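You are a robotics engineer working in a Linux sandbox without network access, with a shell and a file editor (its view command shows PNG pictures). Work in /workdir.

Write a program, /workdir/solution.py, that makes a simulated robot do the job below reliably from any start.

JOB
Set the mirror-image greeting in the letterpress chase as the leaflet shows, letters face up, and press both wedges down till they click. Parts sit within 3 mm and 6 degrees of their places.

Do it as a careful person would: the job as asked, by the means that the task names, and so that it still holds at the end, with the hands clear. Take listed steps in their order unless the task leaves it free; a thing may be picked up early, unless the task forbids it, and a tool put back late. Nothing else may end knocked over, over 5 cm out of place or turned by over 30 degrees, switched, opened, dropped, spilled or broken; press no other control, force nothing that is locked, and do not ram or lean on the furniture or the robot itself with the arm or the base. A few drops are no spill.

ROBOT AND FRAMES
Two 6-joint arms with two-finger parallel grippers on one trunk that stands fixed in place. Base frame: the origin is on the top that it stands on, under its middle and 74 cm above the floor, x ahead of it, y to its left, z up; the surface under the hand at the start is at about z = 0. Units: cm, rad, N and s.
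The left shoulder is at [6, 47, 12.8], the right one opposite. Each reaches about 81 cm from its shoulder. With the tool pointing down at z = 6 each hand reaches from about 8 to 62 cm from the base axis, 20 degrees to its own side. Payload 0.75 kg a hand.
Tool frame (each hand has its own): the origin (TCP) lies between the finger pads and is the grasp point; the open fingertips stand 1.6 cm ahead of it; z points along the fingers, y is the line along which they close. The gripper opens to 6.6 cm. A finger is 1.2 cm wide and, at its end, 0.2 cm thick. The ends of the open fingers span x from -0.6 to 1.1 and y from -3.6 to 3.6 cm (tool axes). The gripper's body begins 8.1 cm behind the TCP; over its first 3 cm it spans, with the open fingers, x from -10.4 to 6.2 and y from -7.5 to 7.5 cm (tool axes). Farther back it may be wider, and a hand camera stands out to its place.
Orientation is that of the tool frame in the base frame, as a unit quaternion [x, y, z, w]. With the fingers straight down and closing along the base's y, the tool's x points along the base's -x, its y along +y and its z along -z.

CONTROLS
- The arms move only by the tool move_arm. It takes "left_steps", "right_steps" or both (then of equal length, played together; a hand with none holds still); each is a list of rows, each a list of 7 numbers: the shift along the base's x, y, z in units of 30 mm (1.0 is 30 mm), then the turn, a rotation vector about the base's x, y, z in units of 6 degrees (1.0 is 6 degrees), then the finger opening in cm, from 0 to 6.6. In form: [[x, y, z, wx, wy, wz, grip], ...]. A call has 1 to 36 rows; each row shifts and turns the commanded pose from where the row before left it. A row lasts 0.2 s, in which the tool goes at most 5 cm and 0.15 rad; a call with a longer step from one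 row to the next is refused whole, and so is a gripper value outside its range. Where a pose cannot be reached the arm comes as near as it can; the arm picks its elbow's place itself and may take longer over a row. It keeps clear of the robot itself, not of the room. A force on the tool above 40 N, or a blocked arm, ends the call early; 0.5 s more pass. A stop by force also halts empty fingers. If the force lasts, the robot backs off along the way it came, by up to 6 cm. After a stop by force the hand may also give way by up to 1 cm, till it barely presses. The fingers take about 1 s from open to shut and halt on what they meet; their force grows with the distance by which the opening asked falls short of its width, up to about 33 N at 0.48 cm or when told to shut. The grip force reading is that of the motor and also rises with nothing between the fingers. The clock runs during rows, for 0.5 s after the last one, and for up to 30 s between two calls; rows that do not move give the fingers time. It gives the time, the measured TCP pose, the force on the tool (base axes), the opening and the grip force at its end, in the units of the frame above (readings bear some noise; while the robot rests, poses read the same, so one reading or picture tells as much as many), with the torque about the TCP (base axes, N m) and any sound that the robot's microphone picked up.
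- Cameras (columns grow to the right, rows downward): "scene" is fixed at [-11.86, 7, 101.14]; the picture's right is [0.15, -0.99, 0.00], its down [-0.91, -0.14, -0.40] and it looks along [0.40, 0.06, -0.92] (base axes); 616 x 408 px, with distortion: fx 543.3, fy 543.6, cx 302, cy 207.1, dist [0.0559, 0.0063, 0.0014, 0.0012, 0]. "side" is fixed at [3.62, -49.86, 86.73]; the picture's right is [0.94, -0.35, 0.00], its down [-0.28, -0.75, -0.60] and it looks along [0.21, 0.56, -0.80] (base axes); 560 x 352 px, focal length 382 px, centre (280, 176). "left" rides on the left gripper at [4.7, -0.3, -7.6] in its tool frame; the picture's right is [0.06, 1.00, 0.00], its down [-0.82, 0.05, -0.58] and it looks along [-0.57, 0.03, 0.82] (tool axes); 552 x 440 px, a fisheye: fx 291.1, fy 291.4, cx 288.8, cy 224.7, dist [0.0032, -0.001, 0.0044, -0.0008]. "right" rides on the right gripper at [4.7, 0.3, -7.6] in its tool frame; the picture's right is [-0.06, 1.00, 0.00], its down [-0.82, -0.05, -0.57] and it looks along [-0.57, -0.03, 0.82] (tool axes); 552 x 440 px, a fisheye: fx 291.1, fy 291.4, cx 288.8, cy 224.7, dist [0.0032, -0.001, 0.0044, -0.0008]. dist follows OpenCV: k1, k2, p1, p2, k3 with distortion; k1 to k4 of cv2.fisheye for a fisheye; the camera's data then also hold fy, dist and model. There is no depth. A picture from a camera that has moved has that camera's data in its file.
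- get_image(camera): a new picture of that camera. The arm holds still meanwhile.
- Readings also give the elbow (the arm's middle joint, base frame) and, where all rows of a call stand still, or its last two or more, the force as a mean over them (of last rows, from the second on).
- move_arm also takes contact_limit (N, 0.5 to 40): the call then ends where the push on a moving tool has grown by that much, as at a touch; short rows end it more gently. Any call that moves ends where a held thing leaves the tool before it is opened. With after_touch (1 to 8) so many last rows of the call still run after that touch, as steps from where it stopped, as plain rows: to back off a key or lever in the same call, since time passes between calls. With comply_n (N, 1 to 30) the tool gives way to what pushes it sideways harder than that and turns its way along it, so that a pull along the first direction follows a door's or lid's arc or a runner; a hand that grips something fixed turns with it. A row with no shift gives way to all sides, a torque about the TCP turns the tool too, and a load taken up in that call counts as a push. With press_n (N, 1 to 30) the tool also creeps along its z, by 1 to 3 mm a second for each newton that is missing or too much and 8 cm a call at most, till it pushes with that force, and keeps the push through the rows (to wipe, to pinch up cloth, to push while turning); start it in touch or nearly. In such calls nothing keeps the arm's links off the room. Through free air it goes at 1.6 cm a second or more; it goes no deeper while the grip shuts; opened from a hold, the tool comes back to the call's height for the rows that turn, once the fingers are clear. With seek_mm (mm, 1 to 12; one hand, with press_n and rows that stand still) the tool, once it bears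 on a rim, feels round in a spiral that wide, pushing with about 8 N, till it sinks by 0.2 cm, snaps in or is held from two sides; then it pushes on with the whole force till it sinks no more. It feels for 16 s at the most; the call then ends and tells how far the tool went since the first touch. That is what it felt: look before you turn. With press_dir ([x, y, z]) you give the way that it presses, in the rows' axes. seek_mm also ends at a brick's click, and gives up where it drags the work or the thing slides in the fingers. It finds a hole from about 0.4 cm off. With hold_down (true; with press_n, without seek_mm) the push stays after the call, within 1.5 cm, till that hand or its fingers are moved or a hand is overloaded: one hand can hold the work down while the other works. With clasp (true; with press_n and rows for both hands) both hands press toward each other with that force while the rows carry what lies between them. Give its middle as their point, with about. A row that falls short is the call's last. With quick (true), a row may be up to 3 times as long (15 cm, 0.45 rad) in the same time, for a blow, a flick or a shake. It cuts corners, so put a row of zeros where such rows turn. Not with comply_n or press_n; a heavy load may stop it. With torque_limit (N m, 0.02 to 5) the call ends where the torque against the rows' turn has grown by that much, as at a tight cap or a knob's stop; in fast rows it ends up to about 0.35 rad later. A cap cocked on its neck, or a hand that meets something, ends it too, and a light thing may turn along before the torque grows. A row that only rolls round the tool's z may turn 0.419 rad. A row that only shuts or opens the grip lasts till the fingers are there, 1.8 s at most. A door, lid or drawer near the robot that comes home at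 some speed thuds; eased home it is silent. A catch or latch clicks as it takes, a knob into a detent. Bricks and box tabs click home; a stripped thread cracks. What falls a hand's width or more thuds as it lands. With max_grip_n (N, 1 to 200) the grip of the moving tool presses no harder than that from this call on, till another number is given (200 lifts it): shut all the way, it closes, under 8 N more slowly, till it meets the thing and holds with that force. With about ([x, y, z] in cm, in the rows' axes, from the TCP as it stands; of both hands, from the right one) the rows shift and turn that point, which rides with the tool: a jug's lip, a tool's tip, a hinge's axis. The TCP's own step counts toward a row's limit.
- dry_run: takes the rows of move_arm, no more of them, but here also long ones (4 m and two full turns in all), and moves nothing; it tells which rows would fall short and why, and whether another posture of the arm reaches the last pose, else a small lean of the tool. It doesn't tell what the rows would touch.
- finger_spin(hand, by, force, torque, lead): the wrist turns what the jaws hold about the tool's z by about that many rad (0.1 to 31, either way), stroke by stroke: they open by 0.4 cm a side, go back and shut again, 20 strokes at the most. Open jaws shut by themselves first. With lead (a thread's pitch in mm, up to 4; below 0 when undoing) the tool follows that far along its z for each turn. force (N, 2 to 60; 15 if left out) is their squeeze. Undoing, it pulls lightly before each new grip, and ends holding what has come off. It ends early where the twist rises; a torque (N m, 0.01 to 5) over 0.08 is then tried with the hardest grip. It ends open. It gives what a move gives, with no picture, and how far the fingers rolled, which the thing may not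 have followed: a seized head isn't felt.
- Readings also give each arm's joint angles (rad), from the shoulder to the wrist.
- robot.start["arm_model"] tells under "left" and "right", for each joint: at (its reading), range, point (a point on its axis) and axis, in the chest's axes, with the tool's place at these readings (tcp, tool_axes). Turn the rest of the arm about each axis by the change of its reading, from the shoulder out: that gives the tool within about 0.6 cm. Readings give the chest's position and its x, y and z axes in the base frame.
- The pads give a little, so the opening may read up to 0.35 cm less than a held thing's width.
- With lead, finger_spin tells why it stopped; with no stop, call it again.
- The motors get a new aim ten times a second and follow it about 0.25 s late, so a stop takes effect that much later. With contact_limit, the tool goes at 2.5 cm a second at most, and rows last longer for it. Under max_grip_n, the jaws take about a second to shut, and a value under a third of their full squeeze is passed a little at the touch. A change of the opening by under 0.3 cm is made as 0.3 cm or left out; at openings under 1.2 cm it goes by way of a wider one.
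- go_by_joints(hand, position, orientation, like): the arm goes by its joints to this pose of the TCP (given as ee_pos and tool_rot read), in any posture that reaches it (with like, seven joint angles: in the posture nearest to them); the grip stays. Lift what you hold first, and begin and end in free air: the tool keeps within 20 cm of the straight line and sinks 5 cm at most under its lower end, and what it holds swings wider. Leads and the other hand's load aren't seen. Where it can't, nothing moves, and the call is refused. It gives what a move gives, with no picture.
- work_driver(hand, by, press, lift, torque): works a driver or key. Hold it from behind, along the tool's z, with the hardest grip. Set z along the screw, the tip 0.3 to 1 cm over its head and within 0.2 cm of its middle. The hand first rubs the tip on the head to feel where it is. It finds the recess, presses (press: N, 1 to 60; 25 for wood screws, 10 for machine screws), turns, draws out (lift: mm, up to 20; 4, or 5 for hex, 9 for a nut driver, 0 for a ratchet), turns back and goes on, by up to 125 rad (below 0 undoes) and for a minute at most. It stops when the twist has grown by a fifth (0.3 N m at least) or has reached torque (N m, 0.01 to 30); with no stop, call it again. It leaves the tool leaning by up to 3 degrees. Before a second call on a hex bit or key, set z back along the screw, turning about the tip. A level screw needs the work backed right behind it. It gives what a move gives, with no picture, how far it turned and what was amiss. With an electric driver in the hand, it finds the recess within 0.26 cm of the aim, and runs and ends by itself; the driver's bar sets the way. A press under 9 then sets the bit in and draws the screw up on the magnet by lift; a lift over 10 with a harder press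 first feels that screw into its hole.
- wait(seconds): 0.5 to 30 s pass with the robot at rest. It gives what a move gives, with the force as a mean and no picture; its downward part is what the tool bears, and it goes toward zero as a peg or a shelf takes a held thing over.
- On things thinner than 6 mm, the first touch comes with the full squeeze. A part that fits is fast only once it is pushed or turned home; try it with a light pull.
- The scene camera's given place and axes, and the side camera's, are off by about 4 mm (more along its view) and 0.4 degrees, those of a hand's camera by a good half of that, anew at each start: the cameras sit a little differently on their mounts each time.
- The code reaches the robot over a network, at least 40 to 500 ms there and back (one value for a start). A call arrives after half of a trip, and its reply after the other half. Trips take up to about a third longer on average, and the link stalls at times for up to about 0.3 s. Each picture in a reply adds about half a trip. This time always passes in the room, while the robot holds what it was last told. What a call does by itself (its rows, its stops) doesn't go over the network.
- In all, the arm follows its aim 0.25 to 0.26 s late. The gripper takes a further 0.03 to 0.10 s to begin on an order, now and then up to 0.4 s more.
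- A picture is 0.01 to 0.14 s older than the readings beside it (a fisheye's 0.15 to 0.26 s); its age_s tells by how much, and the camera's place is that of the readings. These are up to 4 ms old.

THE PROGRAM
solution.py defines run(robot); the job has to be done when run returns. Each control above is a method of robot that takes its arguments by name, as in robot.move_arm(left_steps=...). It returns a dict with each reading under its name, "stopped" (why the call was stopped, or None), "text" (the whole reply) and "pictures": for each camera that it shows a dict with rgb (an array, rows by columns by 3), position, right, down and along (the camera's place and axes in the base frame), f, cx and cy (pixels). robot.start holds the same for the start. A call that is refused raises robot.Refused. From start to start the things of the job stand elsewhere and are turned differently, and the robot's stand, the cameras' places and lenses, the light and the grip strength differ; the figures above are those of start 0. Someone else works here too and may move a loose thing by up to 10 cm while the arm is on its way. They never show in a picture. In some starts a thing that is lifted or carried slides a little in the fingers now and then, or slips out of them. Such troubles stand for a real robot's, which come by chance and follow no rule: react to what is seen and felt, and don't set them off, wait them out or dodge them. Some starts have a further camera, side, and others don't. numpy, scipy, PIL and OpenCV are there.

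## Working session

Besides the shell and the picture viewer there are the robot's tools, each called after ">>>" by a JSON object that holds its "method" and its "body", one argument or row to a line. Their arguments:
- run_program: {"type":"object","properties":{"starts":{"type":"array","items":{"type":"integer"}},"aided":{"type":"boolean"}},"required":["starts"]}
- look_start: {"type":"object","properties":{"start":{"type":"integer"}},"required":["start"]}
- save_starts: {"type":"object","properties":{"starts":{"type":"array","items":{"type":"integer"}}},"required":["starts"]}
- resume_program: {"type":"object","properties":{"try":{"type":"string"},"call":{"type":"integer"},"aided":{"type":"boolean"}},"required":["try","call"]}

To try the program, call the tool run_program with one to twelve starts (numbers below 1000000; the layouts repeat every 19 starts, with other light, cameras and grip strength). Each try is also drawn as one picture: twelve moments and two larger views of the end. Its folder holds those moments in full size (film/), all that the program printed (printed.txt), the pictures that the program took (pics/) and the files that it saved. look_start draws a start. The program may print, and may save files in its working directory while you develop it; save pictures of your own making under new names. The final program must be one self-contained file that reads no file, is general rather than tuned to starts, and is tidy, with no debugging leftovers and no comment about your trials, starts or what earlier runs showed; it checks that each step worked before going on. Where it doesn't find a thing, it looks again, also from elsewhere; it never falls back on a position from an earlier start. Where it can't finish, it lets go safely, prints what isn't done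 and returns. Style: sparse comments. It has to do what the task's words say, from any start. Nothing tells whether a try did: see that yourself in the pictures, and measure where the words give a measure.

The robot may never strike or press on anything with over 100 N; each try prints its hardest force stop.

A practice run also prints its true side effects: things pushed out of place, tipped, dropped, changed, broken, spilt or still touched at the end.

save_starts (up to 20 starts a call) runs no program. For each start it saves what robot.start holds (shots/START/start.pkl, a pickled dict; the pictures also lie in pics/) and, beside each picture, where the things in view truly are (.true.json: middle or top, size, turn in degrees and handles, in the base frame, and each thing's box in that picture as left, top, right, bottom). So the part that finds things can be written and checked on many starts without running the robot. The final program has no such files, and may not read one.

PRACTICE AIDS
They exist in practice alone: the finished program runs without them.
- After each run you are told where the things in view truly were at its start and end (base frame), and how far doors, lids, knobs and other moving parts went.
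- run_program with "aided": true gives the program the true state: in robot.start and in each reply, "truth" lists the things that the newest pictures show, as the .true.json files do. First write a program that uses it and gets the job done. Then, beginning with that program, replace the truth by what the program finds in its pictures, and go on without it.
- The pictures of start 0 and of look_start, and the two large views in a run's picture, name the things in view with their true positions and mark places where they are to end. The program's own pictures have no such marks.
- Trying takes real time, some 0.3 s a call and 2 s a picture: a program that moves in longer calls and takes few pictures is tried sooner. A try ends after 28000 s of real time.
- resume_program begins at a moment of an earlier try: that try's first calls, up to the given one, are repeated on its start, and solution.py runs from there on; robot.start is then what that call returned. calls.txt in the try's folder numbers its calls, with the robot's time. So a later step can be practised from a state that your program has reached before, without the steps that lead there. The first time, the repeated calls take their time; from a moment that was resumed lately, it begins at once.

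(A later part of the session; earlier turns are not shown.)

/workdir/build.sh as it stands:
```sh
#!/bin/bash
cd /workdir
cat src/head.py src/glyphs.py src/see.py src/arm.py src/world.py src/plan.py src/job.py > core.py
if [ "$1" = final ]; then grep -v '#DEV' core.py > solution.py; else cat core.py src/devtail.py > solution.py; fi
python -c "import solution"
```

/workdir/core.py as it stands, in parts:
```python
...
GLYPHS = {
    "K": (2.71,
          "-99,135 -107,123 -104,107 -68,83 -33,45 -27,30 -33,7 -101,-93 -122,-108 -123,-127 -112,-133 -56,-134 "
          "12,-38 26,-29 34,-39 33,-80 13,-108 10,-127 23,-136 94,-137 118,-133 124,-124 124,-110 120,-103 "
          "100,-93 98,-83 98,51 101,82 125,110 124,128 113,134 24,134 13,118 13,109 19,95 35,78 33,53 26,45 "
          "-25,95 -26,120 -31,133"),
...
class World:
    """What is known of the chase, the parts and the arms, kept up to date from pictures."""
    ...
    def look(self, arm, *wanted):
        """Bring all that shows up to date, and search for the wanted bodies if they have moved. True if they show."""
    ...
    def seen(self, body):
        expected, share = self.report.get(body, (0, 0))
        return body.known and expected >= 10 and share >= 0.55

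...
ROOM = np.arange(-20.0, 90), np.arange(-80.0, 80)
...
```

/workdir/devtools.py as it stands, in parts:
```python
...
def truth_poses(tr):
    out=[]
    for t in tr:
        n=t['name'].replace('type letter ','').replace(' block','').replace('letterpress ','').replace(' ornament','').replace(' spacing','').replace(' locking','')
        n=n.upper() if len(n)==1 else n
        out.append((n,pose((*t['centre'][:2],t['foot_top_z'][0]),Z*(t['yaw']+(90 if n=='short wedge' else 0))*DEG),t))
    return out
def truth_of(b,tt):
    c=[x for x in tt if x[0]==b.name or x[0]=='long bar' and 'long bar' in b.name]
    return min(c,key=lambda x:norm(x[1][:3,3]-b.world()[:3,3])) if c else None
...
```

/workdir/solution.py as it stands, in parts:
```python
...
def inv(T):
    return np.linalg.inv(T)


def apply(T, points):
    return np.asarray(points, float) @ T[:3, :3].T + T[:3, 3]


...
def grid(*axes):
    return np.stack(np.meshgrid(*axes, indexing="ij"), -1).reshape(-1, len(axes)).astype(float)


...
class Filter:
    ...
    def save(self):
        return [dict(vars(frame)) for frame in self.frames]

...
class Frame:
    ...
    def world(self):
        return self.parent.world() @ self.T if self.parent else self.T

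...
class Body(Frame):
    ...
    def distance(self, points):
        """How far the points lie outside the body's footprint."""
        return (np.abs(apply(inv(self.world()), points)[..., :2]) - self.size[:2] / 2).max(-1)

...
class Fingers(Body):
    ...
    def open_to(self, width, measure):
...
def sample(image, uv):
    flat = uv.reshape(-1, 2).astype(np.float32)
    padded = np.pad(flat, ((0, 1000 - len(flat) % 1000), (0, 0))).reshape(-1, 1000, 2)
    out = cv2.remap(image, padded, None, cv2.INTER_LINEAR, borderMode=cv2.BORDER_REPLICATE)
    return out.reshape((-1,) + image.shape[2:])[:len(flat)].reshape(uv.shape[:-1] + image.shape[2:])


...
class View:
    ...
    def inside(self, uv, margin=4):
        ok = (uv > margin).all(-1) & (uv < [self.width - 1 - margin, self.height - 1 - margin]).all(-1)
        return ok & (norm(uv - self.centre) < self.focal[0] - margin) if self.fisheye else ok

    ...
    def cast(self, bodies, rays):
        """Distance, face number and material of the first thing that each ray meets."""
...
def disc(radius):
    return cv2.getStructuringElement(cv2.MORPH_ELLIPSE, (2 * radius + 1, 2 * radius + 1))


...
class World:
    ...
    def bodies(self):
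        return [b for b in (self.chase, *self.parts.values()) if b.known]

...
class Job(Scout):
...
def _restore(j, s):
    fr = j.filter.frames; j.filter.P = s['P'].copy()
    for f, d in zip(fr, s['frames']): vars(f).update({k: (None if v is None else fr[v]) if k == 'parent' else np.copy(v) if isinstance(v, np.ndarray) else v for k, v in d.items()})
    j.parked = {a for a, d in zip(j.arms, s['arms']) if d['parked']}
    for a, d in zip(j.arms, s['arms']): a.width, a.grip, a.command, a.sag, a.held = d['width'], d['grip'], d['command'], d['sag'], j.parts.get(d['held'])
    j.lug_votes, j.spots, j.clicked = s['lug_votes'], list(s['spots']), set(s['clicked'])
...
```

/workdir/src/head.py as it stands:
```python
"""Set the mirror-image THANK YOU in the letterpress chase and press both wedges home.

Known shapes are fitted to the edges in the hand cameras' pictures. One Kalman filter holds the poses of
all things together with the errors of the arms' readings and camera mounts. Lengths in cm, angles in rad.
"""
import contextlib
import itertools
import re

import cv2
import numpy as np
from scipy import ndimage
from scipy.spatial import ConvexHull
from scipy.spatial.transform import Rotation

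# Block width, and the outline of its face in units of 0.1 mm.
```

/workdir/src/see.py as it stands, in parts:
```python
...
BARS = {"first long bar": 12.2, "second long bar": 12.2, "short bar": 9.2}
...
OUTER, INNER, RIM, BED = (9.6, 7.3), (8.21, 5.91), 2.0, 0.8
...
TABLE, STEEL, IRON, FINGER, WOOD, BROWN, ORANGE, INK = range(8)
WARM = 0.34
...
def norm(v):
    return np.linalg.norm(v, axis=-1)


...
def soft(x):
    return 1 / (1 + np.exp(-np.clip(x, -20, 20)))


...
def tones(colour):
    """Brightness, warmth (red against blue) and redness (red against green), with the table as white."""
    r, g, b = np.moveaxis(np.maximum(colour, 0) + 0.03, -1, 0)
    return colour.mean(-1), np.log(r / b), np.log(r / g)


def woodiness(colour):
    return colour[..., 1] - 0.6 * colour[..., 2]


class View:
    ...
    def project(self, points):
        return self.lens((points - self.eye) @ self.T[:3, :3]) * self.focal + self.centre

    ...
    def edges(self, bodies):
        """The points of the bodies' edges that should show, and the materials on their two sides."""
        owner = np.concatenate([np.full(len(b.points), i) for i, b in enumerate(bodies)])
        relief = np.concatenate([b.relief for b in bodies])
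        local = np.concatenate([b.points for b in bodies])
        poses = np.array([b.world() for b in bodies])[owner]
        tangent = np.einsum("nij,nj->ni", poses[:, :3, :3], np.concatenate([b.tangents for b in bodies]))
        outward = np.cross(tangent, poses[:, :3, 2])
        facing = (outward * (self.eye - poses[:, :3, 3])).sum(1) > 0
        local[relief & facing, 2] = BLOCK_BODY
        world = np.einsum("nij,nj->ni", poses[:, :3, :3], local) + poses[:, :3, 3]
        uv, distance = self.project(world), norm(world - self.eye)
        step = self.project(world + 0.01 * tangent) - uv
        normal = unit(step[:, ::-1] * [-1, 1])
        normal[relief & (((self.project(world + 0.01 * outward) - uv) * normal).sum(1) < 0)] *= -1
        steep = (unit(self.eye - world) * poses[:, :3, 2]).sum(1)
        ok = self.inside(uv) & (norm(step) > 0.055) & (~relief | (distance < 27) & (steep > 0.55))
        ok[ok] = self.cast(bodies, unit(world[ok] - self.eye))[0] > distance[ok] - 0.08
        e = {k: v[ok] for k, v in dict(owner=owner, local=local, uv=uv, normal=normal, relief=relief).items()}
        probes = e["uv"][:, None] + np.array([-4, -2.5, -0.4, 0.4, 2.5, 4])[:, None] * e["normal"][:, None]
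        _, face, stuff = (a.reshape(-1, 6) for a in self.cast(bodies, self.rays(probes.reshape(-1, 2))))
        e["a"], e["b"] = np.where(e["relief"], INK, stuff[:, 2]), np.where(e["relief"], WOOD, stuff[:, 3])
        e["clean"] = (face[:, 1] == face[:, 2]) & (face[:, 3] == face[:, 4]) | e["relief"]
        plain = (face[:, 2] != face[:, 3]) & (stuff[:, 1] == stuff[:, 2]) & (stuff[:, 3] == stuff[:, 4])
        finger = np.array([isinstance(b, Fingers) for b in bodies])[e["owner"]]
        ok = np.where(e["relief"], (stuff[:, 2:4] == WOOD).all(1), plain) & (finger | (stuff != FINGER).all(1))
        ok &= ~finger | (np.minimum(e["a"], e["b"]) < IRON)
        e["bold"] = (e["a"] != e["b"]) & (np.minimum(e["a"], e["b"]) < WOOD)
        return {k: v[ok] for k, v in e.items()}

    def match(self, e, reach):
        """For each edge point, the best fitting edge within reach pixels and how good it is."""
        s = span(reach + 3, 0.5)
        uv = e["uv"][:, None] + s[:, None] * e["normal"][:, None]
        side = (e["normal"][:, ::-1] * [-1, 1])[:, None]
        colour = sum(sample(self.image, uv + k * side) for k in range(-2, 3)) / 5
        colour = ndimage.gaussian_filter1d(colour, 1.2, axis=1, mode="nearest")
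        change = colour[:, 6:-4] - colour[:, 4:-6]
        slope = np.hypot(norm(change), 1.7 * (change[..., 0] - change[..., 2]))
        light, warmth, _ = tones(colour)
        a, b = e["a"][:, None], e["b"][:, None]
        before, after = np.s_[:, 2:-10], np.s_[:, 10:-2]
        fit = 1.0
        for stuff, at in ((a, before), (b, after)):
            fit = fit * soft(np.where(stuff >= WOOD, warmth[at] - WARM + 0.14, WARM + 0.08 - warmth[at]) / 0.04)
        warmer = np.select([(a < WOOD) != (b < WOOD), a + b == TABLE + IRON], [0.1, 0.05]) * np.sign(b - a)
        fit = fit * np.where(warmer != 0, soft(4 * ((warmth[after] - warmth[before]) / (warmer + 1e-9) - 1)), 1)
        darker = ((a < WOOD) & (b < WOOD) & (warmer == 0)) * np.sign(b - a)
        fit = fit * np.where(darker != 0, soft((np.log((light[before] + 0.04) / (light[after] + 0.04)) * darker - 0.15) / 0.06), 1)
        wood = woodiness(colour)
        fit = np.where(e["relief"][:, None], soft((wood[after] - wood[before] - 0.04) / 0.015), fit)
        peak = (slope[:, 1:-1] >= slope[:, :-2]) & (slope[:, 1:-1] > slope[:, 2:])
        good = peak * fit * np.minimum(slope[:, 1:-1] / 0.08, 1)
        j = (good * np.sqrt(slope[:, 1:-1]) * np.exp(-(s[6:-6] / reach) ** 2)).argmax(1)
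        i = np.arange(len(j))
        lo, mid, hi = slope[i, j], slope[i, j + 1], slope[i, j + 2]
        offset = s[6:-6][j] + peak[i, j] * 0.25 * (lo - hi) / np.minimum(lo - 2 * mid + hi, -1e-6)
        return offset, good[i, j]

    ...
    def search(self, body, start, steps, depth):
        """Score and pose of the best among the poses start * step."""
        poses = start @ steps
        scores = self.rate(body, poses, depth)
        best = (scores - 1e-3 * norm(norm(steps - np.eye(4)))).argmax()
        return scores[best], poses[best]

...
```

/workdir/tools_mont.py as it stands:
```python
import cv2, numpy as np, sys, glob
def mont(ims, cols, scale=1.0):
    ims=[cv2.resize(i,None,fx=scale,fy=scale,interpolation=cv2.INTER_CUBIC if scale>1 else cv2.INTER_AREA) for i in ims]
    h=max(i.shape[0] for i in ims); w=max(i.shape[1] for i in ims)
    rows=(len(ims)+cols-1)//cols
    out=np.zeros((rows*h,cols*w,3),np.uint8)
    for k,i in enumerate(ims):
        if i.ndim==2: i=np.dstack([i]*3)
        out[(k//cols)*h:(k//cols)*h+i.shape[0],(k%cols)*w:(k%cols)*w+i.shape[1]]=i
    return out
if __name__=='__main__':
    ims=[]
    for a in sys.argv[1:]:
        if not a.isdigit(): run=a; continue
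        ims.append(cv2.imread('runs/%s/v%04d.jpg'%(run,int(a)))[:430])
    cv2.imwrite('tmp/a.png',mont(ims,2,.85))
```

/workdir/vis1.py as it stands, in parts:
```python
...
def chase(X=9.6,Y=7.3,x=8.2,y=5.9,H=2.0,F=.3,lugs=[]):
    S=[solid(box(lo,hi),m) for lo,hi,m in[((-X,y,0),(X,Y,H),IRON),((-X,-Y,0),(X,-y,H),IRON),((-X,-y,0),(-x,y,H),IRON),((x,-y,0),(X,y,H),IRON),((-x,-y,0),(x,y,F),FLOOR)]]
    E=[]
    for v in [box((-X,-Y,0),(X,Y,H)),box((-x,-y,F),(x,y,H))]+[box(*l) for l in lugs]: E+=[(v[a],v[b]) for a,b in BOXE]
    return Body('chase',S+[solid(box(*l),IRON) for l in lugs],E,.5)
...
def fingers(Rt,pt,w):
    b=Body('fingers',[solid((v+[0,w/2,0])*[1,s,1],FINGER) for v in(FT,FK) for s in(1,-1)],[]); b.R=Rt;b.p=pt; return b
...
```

View /workdir/tmp/a.png

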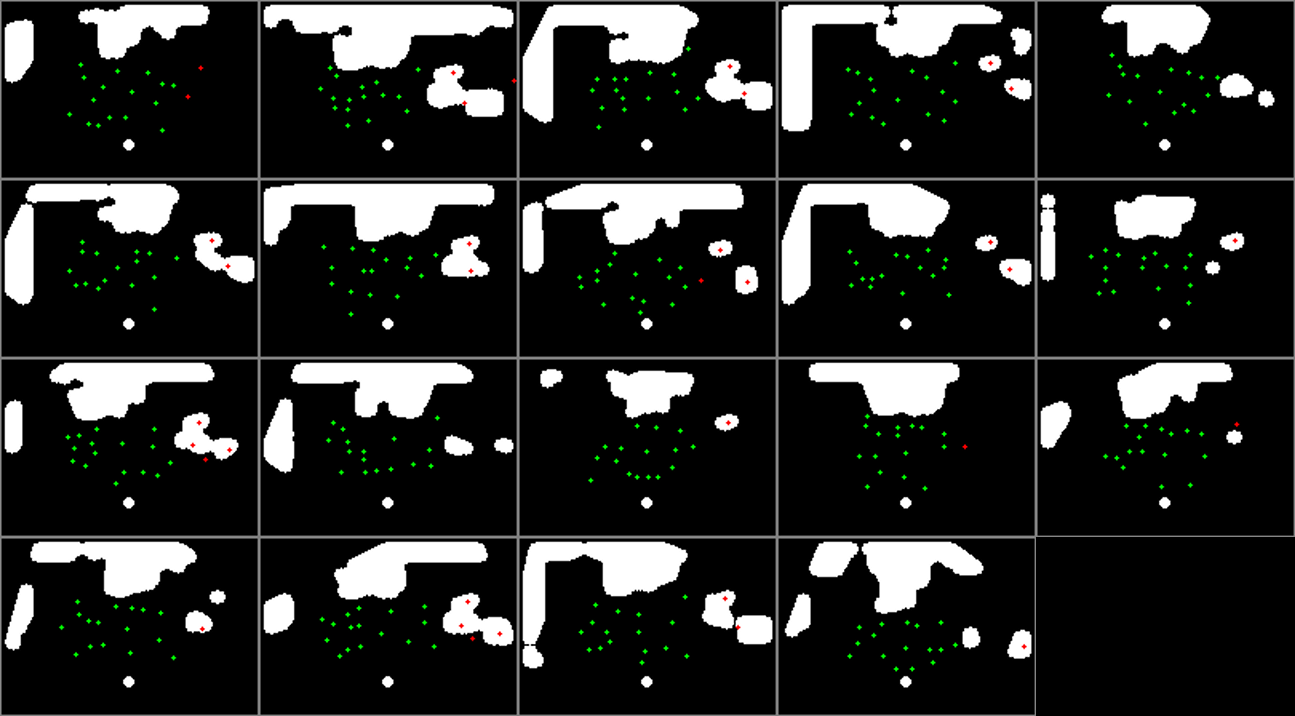

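```bash
cd /workdir && cat > snap.py <<'E'
import pickle,glob,re,numpy as np
import solution as S
from solution import *
from solution import _state,_restore,_abbr
from devtools import truth_poses,truth_of
class Fake:
    Refused=Exception
    def __init__(s,d): s.start=pickle.load(open(d+'/start.pkl','rb')); s.pic=None
    def get_image(s,camera): return {'pictures':{camera:s.pic}}
_jobs={}
def load(f,which='before'):
    d=f.rsplit('/',1)[0]
    if d not in _jobs: _jobs.clear(); _jobs[d]=Job(Fake(d))
    j=_jobs[d]; s=pickle.load(open(f,'rb')); _restore(j,s[which]); j.robot.pic=s['picture']
    arm=j.arms[s['side']=='right']
    return j,arm,s
def viewof(j,arm,s):
    v=View(s['picture']); v.T=arm.camera.world(); arm.fingers.open_to(arm.width, arm.held is None and arm.width>1); return v
E
cat > d1.py <<'E'
from snap import *
rows=[]
for d in sorted(glob.glob('runs/010_*')):
    fs=sorted(glob.glob(d+'/s0*.pkl'))
    lim={'2':400,'3':410}.get(d[-1],9999)
    for f in fs[::2]:
        if int(f[-8:-4])>lim: continue
        j,arm,s=load(f,'after'); v=viewof(j,arm,s)
        uv=grid(np.arange(0,v.height,3),np.arange(0,v.width,3))[:,::-1]
        rays=v.rays(uv); depth,face,mat=v.cast(j.bodies()+[arm.fingers],rays)
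        P=v.eye+rays*depth[:,None]
        sh=((v.height+2)//3,(v.width+2)//3)
        F=face.reshape(sh).astype(np.float32); flat=(cv2.erode(F,disc(1))==cv2.dilate(F,disc(1))).ravel()
        ok=flat&v.inside(uv,10)&(depth<26)
        col=sample(cv2.GaussianBlur(v.image,(0,0),1.0),uv)
        top=np.zeros(len(uv),bool)
        for h in(0,.8,1.6,2.1,2.0,2.4,2.9): top|=np.abs(P[:,2]-h)<1e-2
        if arm.held: top|=np.abs(apply(inv(arm.held.world()),P)[:,2]-arm.held.size[2])<1e-2
        inch=j.chase.distance(P)<0
        for m in range(7):
            i=np.flatnonzero(ok&(mat==m)); i=np.random.permutation(i)[:60]
            rows+= [[int(d.split('start')[1]),s['side']=='right',m,top[k],inch[k],*col[k]] for k in i]
np.save('tmp/col.npy',np.array(rows,float)); print(len(rows))
E
time python d1.py; python - <<'E'
import numpy as np,cv2
R=np.load('/workdir/tmp/col.npy'); c=R[:,5:]+.03
w=np.log(c[:,0]/c[:,2]); r=np.log(c[:,0]/c[:,1]); l=np.log(c.mean(1))
cols=[(255,128,0),(200,200,200),(90,90,90),(255,0,255),(0,200,255),(0,255,0),(0,0,255)]
ims=[]
for (x,y,xr,yr) in ((w,r,(-.3,1.6),(-.2,1.0)),(w,l,(-.3,1.6),(-2.5,1)),(r-.47*w,l,(-.3,.4),(-2.5,1))):
  for sel in (R[:,3]==1,R[:,3]==0):
    im=np.zeros((400,480,3),np.uint8)
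    for i in np.random.permutation(np.flatnonzero(sel))[:40000]:
        u=int((x[i]-xr[0])/(xr[1]-xr[0])*479); v=int(399-(y[i]-yr[0])/(yr[1]-yr[0])*399)
        if 0<=u<480 and 0<=v<400: im[v,u]=cols[int(R[i,2])]
    ims.append(im)
cv2.imwrite('/workdir/tmp/a.png',np.vstack([np.hstack(ims[::2]),np.hstack(ims[1::2])]))
E
```

```text
130012
real	0m16.906s
user	0m16.320s
sys	0m0.571s
```

View /workdir/tmp/a.png

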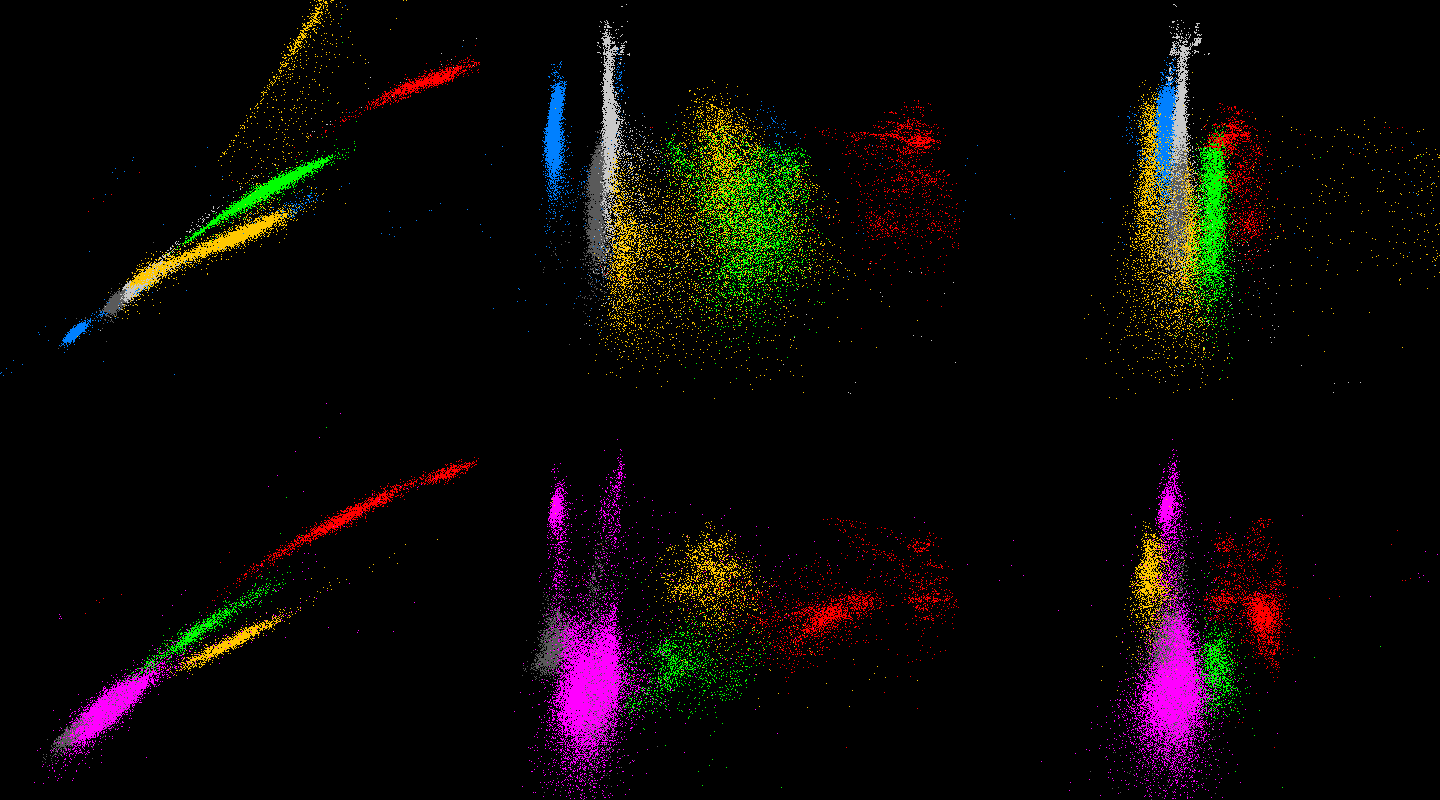

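```bash
cd /workdir && python tools_mont.py 010_start7 553 559 566 572 2>&1 | tail -1
```

```text
(no output)
```

View /workdir/tmp/a.png

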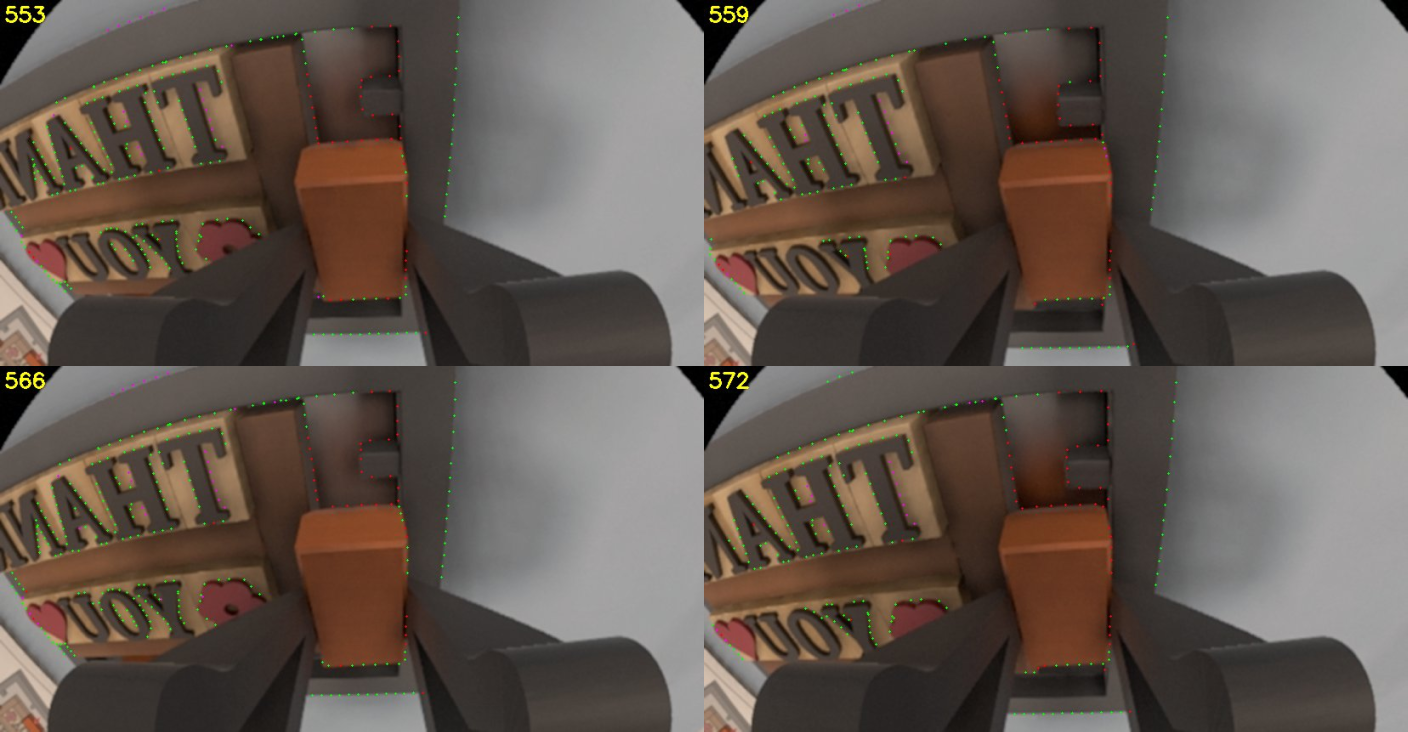

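```bash
cd /workdir && cat > d2.py <<'E'
# one-step benchmark: share and error by kind of body and situation
from snap import *
import sys,collections
from multiprocessing import Pool
def kind(b): return 'ch' if b.name=='chase' else 'L' if b.name in GLYPHS else 'B' if b.name in BARS else 'W'
def one(f):
    j,arm,s=load(f); tt=truth_poses(s['truth'])
    by={b.name:b for b in (j.chase,*j.parts.values())}
    World.look.__wrapped__(j,arm,*[by[n] for n in s['wanted']])
    out=[]; c=truth_of(j.chase,tt)
    for b,(n,sh) in j.report.items():
        if b is arm.fingers or n<10: continue
        t=truth_of(b,tt)
        if t is None or c is None and b.parent is not None: continue
        over=j.chase.distance(b.world()[:3,3])<0
        where='held+' if b is arm.held and over else 'held' if b is arm.held else 'in' if b.parent is j.chase else 'table'
        e=[0,0,0]
        if over and b is not j.chase: e=(inv(j.chase.T)@b.world()-inv(c[0])@t[1])[:3,3]
        out.append((f,b.name,kind(b),where,b.name in s['wanted'],n,sh,j.seen(b),*e))
    return out
if __name__=='__main__':
    fs=[]
    for d in sorted(glob.glob('runs/%s_*'%sys.argv[1])):
        lim={'010_start2':400,'010_start3':410}.get(d[5:],9999)
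        fs+=[f for f in sorted(glob.glob(d+'/s0*.pkl')) if int(f[-8:-4])<=lim][::int(sys.argv[2])]
    with Pool(2) as p: R=sum(p.map(one,fs,chunksize=40),[])
    pickle.dump(R,open('tmp/d2.pkl','wb'))
    G=collections.defaultdict(list)
    for r in R: G[r[2],r[3]].append(r)
    for k,v in sorted(G.items()):
        a=np.array([r[5:] for r in v],float); w=np.array([r[4] for r in v]); e=np.abs(a[:,3:])
        print('%-2s %-6s n%4d pts%4.0f share p10 %.2f p50 %.2f seen %.2f wanted-seen %.2f (%d) |e|p50 %s p95 %s'%(*k,len(v),np.median(a[:,0]),*np.percentile(a[:,1],[10,50]),a[:,2].mean(),a[w,2].mean() if w.any() else -1,w.sum(),np.percentile(e,50,axis=0),np.percentile(e,95,axis=0)))
E
export OMP_NUM_THREADS=1 OPENBLAS_NUM_THREADS=1; time python d2.py 010 1
```

```text
multiprocessing.pool.RemoteTraceback: 
"""
Traceback (most recent call last):
ValueError: not enough values to unpack (expected 2, got 0)

During handling of the above exception, another exception occurred:

Traceback (most recent call last):
  File "/workdir/d2.py", line 18, in one
    if over and b is not j.chase: e=(inv(j.chase.T)@b.world()-inv(c[0])@t[1])[:3,3]
                                                              ~~~^^^^^^
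  File "/workdir/solution.py", line 108, in inv
    return np.linalg.inv(T)
           ~~~~~~~~~~~~~^^^
numpy.linalg.LinAlgError: 0-dimensional array given. Array must be at least two-dimensional
"""

The above exception was the direct cause of the following exception:

Traceback (most recent call last):
  File "/workdir/d2.py", line 26, in <module>
    with Pool(2) as p: R=sum(p.map(one,fs,chunksize=40),[])
                             ~~~~~^^^^^^^^^^^^^^^^^^^^^
numpy.linalg.LinAlgError: 0-dimensional array given. Array must be at least two-dimensional

real	0m17.705s
user	0m31.884s
sys	0m0.187s
```

```bash
cd /workdir && sed -i 's/inv(c\[0\])@t\[1\]/inv(c[1])@t[1]/' d2.py; export OMP_NUM_THREADS=1 OPENBLAS_NUM_THREADS=1; time python d2.py 010 1
```

```text
B  held   n  14 pts  58 share p10 0.90 p50 1.00 seen 1.00 wanted-seen 1.00 (14) |e|p50 [0. 0. 0.] p95 [0. 0. 0.]
B  held+  n  42 pts  58 share p10 0.80 p50 0.92 seen 1.00 wanted-seen 1.00 (42) |e|p50 [0.06 0.03 0.05] p95 [0.14 0.08 0.17]
B  in     n 327 pts  21 share p10 0.41 p50 0.88 seen 0.85 wanted-seen 1.00 (32) |e|p50 [0.04 0.03 0.  ] p95 [0.13 0.1  0.  ]
B  table  n 411 pts  49 share p10 0.60 p50 0.96 seen 0.91 wanted-seen 1.00 (28) |e|p50 [0. 0. 0.] p95 [0. 0. 0.]
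L  held   n  65 pts  55 share p10 0.71 p50 0.83 seen 0.98 wanted-seen 0.98 (65) |e|p50 [0. 0. 0.] p95 [0. 0. 0.]
L  held+  n 180 pts  47 share p10 0.63 p50 0.77 seen 1.00 wanted-seen 1.00 (180) |e|p50 [0.03 0.04 0.06] p95 [0.11 0.1  0.15]
L  in     n2183 pts  32 share p10 0.71 p50 0.91 seen 0.96 wanted-seen 1.00 (91) |e|p50 [0.03 0.03 0.  ] p95 [0.1  0.08 0.  ]
L  table  n 879 pts  42 share p10 0.72 p50 0.93 seen 0.97 wanted-seen 0.98 (132) |e|p50 [0. 0. 0.] p95 [0. 0. 0.]
W  held   n  12 pts  36 share p10 0.78 p50 0.90 seen 1.00 wanted-seen 1.00 (12) |e|p50 [0. 0. 0.] p95 [0. 0. 0.]
W  held+  n  36 pts  25 share p10 0.37 p50 0.73 seen 0.81 wanted-seen 0.81 (36) |e|p50 [0.05 0.06 0.05] p95 [0.11 0.13 0.1 ]
W  in     n  40 pts  23 share p10 0.16 p50 0.71 seen 0.75 wanted-seen 1.00 (8) |e|p50 [0.03 0.07 0.02] p95 [0.07 0.11 0.02]
W  table  n 359 pts  29 share p10 0.81 p50 1.00 seen 0.99 wanted-seen 1.00 (22) |e|p50 [0. 0. 0.] p95 [0. 0. 0.]
ch table  n 672 pts  95 share p10 0.67 p50 0.87 seen 0.96 wanted-seen 0.98 (182) |e|p50 [0. 0. 0.] p95 [0. 0. 0.]
real	1m57.330s
user	3m48.072s
sys	0m0.797s
```

```bash
cd /workdir && python - <<'E'
s=open('src/see.py').read()
a=s.index("        light, warmth, _ = tones(colour)\n        a, b = e[")
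b=s.index("        j = (good * np.sqrt")
s=s[:a]+'''        light, warmth, red = tones(colour)
        low, high = np.minimum(e["a"], e["b"])[:, None], np.maximum(e["a"], e["b"])[:, None]
        rising = (e["a"] < e["b"])[:, None]

        def sides(tone):
            before, after = tone[:, 2:-10], tone[:, 10:-2]
            return np.where(rising, before, after), np.where(rising, after, before)

        warmer, lighter, redder, woodier = (np.subtract(*sides(t)[::-1]) for t in
                                            (warmth, np.log(light + 0.04), red - 0.47 * warmth, woodiness(colour)))
        # The bed mirrors what stands on it, so close by it need not look grey.
        mirrored = (high >= WOOD) * (reach <= 3) * np.select([low == STEEL, high == ORANGE], [2, 0.35])
        fit = 1.0
        for stuff, tone in zip((low, high), sides(warmth)):
            fit = fit * soft(np.where(stuff >= WOOD, tone - WARM + 0.14, WARM + 0.08 + mirrored - tone) / 0.04)
        contrast = np.select([low == high, (low == WOOD) & (high == BROWN), mirrored > 1, high >= WOOD, low + high == TABLE + IRON],
                             [9, redder / 0.04, np.maximum(warmer / 0.1, lighter / 0.3), warmer / 0.1, warmer / 0.05],
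                             0.375 - lighter / 0.24)
        fit = np.where(e["relief"][:, None], soft((-woodier - 0.04) / 0.015), fit * soft(4 * (contrast - 1)))
        peak = (slope[:, 1:-1] >= slope[:, :-2]) & (slope[:, 1:-1] > slope[:, 2:])
        good = peak * fit * np.minimum(slope[:, 1:-1] / (0.04 + 0.06 * light[:, 6:-6]), 1)
'''+s[b:]
s=s.replace('''e["bold"] = (e["a"] != e["b"]) & (np.minimum(e["a"], e["b"]) < WOOD)''','''e["bold"] = (e["a"] != e["b"]) & ~e["relief"]''')
open('src/see.py','w').write(s)
E
./build.sh; export OMP_NUM_THREADS=1 OPENBLAS_NUM_THREADS=1; time python d2.py 010 1
```

```text
B  held   n  14 pts  59 share p10 0.90 p50 1.00 seen 1.00 wanted-seen 1.00 (14) |e|p50 [0. 0. 0.] p95 [0. 0. 0.]
B  held+  n  42 pts  58 share p10 0.92 p50 0.98 seen 1.00 wanted-seen 1.00 (42) |e|p50 [0.06 0.03 0.04] p95 [0.14 0.08 0.12]
B  in     n 463 pts  37 share p10 0.62 p50 0.88 seen 0.95 wanted-seen 1.00 (32) |e|p50 [0.04 0.03 0.  ] p95 [0.12 0.11 0.  ]
B  table  n 411 pts  49 share p10 0.60 p50 0.96 seen 0.91 wanted-seen 1.00 (28) |e|p50 [0. 0. 0.] p95 [0. 0. 0.]
L  held   n  65 pts  55 share p10 0.71 p50 0.83 seen 0.98 wanted-seen 0.98 (65) |e|p50 [0. 0. 0.] p95 [0. 0. 0.]
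L  held+  n 180 pts  52 share p10 0.68 p50 0.80 seen 1.00 wanted-seen 1.00 (180) |e|p50 [0.03 0.04 0.06] p95 [0.11 0.1  0.15]
L  in     n2226 pts  37 share p10 0.71 p50 0.89 seen 0.96 wanted-seen 1.00 (91) |e|p50 [0.03 0.03 0.  ] p95 [0.1  0.08 0.  ]
L  table  n 878 pts  42 share p10 0.73 p50 0.93 seen 0.97 wanted-seen 0.98 (132) |e|p50 [0. 0. 0.] p95 [0. 0. 0.]
W  held   n  12 pts  36 share p10 0.78 p50 0.91 seen 1.00 wanted-seen 1.00 (12) |e|p50 [0. 0. 0.] p95 [0. 0. 0.]
W  held+  n  36 pts  35 share p10 0.73 p50 0.82 seen 1.00 wanted-seen 1.00 (36) |e|p50 [0.05 0.06 0.05] p95 [0.1  0.13 0.11]
W  in     n  41 pts  28 share p10 0.80 p50 0.93 seen 0.98 wanted-seen 1.00 (8) |e|p50 [0.04 0.06 0.02] p95 [0.07 0.11 0.02]
W  table  n 359 pts  30 share p10 0.81 p50 1.00 seen 0.99 wanted-seen 1.00 (22) |e|p50 [0. 0. 0.] p95 [0. 0. 0.]
ch table  n 672 pts  95 share p10 0.68 p50 0.87 seen 0.96 wanted-seen 0.99 (182) |e|p50 [0. 0. 0.] p95 [0. 0. 0.]
real	1m52.813s
user	3m39.389s
sys	0m0.683s
```

```bash
cd /workdir && grep -E '#(636|637|638|681|682|683|690|700|701|216|217|646|647) go' runs/010_start2/log.txt; grep -E '#(557|558|570|571) go' runs/010_start7/log.txt; python - <<'E'
import re,glob,numpy as np
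# first and later misses of descents to low targets, by step
out={}
for d in sorted(glob.glob('runs/010_*')):
    L=open(d+'/log.txt').read().split('\n'); step=None; prev=None
    for l in L:
        m=re.match(r'#(\d+) t\d+ (\w+)',l)
        if m: step=m[2]; prev=None
        m=re.search(r'#(\d+) go (\w) \((\S+) (\S+) (\S+)\) miss\((\S+) (\S+) (\S+)\)',l)
        if m:
            v=np.array([float(x) for x in m.groups()[2:]])
            if prev is not None and int(m[1])<400 and prev[2]-v[2]>1 and np.linalg.norm(prev[:2]-v[:2])<1: out.setdefault((step,prev[2]>5),[]).append(v[3:])
            prev=v
for k,v in out.items():
    v=np.array(v); print(k,len(v),'xy p50/90/max',np.percentile(np.hypot(v[:,0],v[:,1]),[50,90,100]).round(2),'z',np.percentile(v[:,2],[0,5,50,95,100]).round(2))
E
```

```text
  #216 go l (22.8 -4.6 2.4) miss(0.66 -0.37 -0.03) (-0.3 -0.1 -0.0) w2.88 F(9 -24 -2)
  #217 go l (22.8 -4.6 2.4) miss(0.67 -0.34 0.12) (-0.5 -0.1 0.1) w2.88 F(10 -24 -1)
  #636 go r (29.5 4.6 2.2) miss(0.25 0.26 1.14) (1.4 -0.0 -0.3) w0.00 F(2 2 15)
  #637 go r (29.5 4.6 2.2) miss(0.27 0.29 1.13) (1.4 -0.2 -0.2) w0.00 F(1 -2 17)
  #638 go r (29.5 4.6 2.2) miss(0.27 0.31 1.12) (1.5 -0.3 -0.2) w0.00 F(4 5 20)
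  #646 go r (32.0 -1.2 2.2) miss(0.24 -0.15 0.15) (0.3 0.0 -0.2) w0.00 F(-7 -14 1)
  #647 go r (32.0 -1.2 2.2) miss(0.25 -0.16 0.15) (0.3 0.0 -0.2) w0.00 F(-2 -4 1)
  #681 go r (28.7 -4.7 1.8) miss(0.55 0.37 1.74) (1.8 -1.2 -0.0) w1.51 F(0 -1 22)
  #682 go r (28.7 -4.7 1.8) miss(0.48 0.35 1.34) (1.9 -1.2 -0.1) w1.51 F(-6 -7 23)
  #683 go r (28.7 -4.7 1.8) miss(0.27 0.37 1.08) (1.6 -0.5 0.1) w1.51 F(-5 -6 27)
  #690 go r (28.6 -4.7 1.7) miss(0.52 -0.03 0.97) (0.8 -0.4 -0.3) w1.48 F(2 1 18)
  #700 go r (28.7 -4.8 0.8) miss(0.03 0.16 1.74) (0.9 -0.5 -0.0) w1.51 F(6 6 20)
  #701 go r (28.7 -4.8 0.8) miss(0.15 0.23 1.71) (1.3 -0.2 0.2) w1.51 F(-13 -19 26)
  #557 go r (25.2 6.4 2.7) miss(0.01 -0.01 0.49) (0.3 -0.1 -0.1) w2.28 F(2 1 3)
  #558 go r (25.2 6.4 2.7) miss(0.10 -0.18 0.34) (0.4 -0.2 0.4) w2.28 F(-6 -16 2)
  #570 go r (25.2 6.6 2.7) miss(-0.07 -0.04 0.41) (0.4 -0.1 0.2) w2.28 F(-2 -7 11)
  #571 go r (25.2 6.6 2.7) miss(-0.07 -0.05 0.41) (0.2 -0.0 0.2) w2.28 F(-5 -16 13)
('PICK', np.True_) 70 xy p50/90/max [0.13 0.25 0.43] z [-0.3  -0.23 -0.02  0.15  0.48]
('PICK', np.False_) 70 xy p50/90/max [0.09 0.19 0.26] z [-0.24 -0.16 -0.02  0.13  0.36]
('INSERT', np.True_) 68 xy p50/90/max [0.11 0.2  0.43] z [-0.64 -0.24 -0.04  0.2   0.29]
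('INSERT', np.False_) 65 xy p50/90/max [0.09 0.19 0.29] z [-0.16 -0.1   0.03  0.3   0.58]
('SHOVE', np.True_) 32 xy p50/90/max [0.11 0.18 0.34] z [-0.3  -0.08  0.1   0.27  0.5 ]
('SHOVE', np.False_) 32 xy p50/90/max [0.09 0.15 0.44] z [-0.27 -0.1   0.04  0.21  0.22]
('PARK', np.True_) 9 xy p50/90/max [0.12 0.23 0.25] z [-0.17 -0.15 -0.08 -0.02 -0.01]
('PARK', np.False_) 9 xy p50/90/max [0.09 0.15 0.22] z [-0.1  -0.08 -0.01  0.22  0.23]
('PUT_DOWN', np.True_) 3 xy p50/90/max [0.21 0.3  0.32] z [-0.27 -0.26 -0.21 -0.    0.02]
```

```bash
cd /workdir && ls runs/010_start7/pics | head -8; python - <<'E'
from snap import *
from tools_mont import mont
import json
ims=[]
for d in sorted(glob.glob('runs/010_*')):
    c=pickle.load(open(sorted(glob.glob(d+'/c0*.pkl'))[0],'rb')); st=pickle.load(open(d+'/start.pkl','rb'))
    v=View(st['pictures']['scene']); f=sorted(glob.glob(d+'/pics/*scene.png'))
    im=cv2.imread(f[min(1,len(f)-1)])
    cells=grid(*ROOM,[0]); m=(c['room'].ravel()>0)&(c['room'].ravel()<1.5)
    for u in v.project(cells[m]): cv2.circle(im,tuple(np.int32(u)),1,(0,0,255),-1)
    ims.append(im)
cv2.imwrite('tmp/a.png',mont(ims,3,.8))
E
```

```text
000_left.json
000_left.png
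000_right.json
000_right.png
000_scene.json
000_scene.png
000_side.json
000_side.png
```

View /workdir/tmp/a.png

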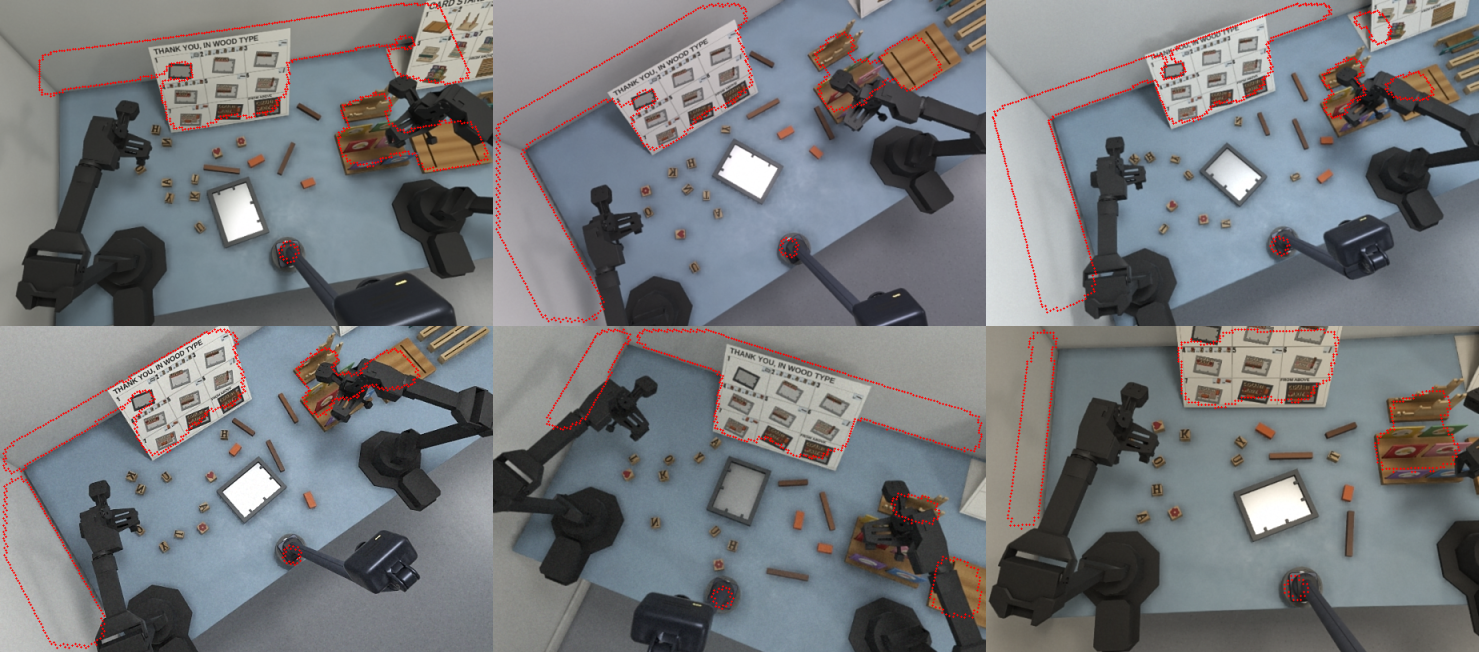

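```bash
cd /workdir && ls runs/010_start7/pics | wc -l; ls runs/010_start7/pics | grep scene; python - <<'E'
from snap import *
from tools_mont import mont
import json
ims=[]
for i in (0,2,3,4,6,7,9,11,12,13,14,15):
    st=pickle.load(open(f'shots/{i}/start.pkl','rb')); view=View(st['pictures']['scene'])
    cells=grid(*ROOM,[0]); uv=view.project(cells); sh=[len(a) for a in ROOM]
    light,warmth,red=tones(cv2.GaussianBlur(view.image,(0,0),1.2))
    vivid=np.hypot(warmth-.2,(red-.47*warmth)*2)
    b=view.inside(uv)&((sample(view.looks[STEEL],uv)>.5)|(sample(vivid,uv)>.33))
    tt=truth_poses(json.load(open(f'shots/{i}/pics/000_scene.true.json'))['things']); ch=[t[1] for t in tt if t[0]=='chase']
    if ch: b&=(np.abs(apply(inv(ch[0]),cells)[:,:2])-OUTER).max(1)>2
    b&=cells[:,0]>8; b=b.reshape(sh)
    core=ndimage.binary_opening(ndimage.binary_closing(ndimage.binary_opening(b,disc(2)),disc(2)),disc(4))
    b2=ndimage.binary_dilation(core,disc(1),iterations=12,mask=ndimage.binary_opening(ndimage.binary_closing(b,disc(1)),disc(2))|core)
    b2=ndimage.binary_closing(np.pad(b2,8,'edge'),disc(4))[8:-8,8:-8]
    im=st['pictures']['scene']['rgb'][...,::-1].copy()
    for m,c in((core,(0,0,255)),(b2,(0,255,0))):
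        for u in uv[(m&~ndimage.binary_erosion(m)).ravel()]: cv2.circle(im,tuple(np.int32(u)),1,c,-1)
    ims.append(im[:300,200:])
cv2.imwrite('tmp/a.png',mont(ims,4,.9))
E
```

```text
370
000_scene.json
000_scene.png
006_scene.json
006_scene.png
```

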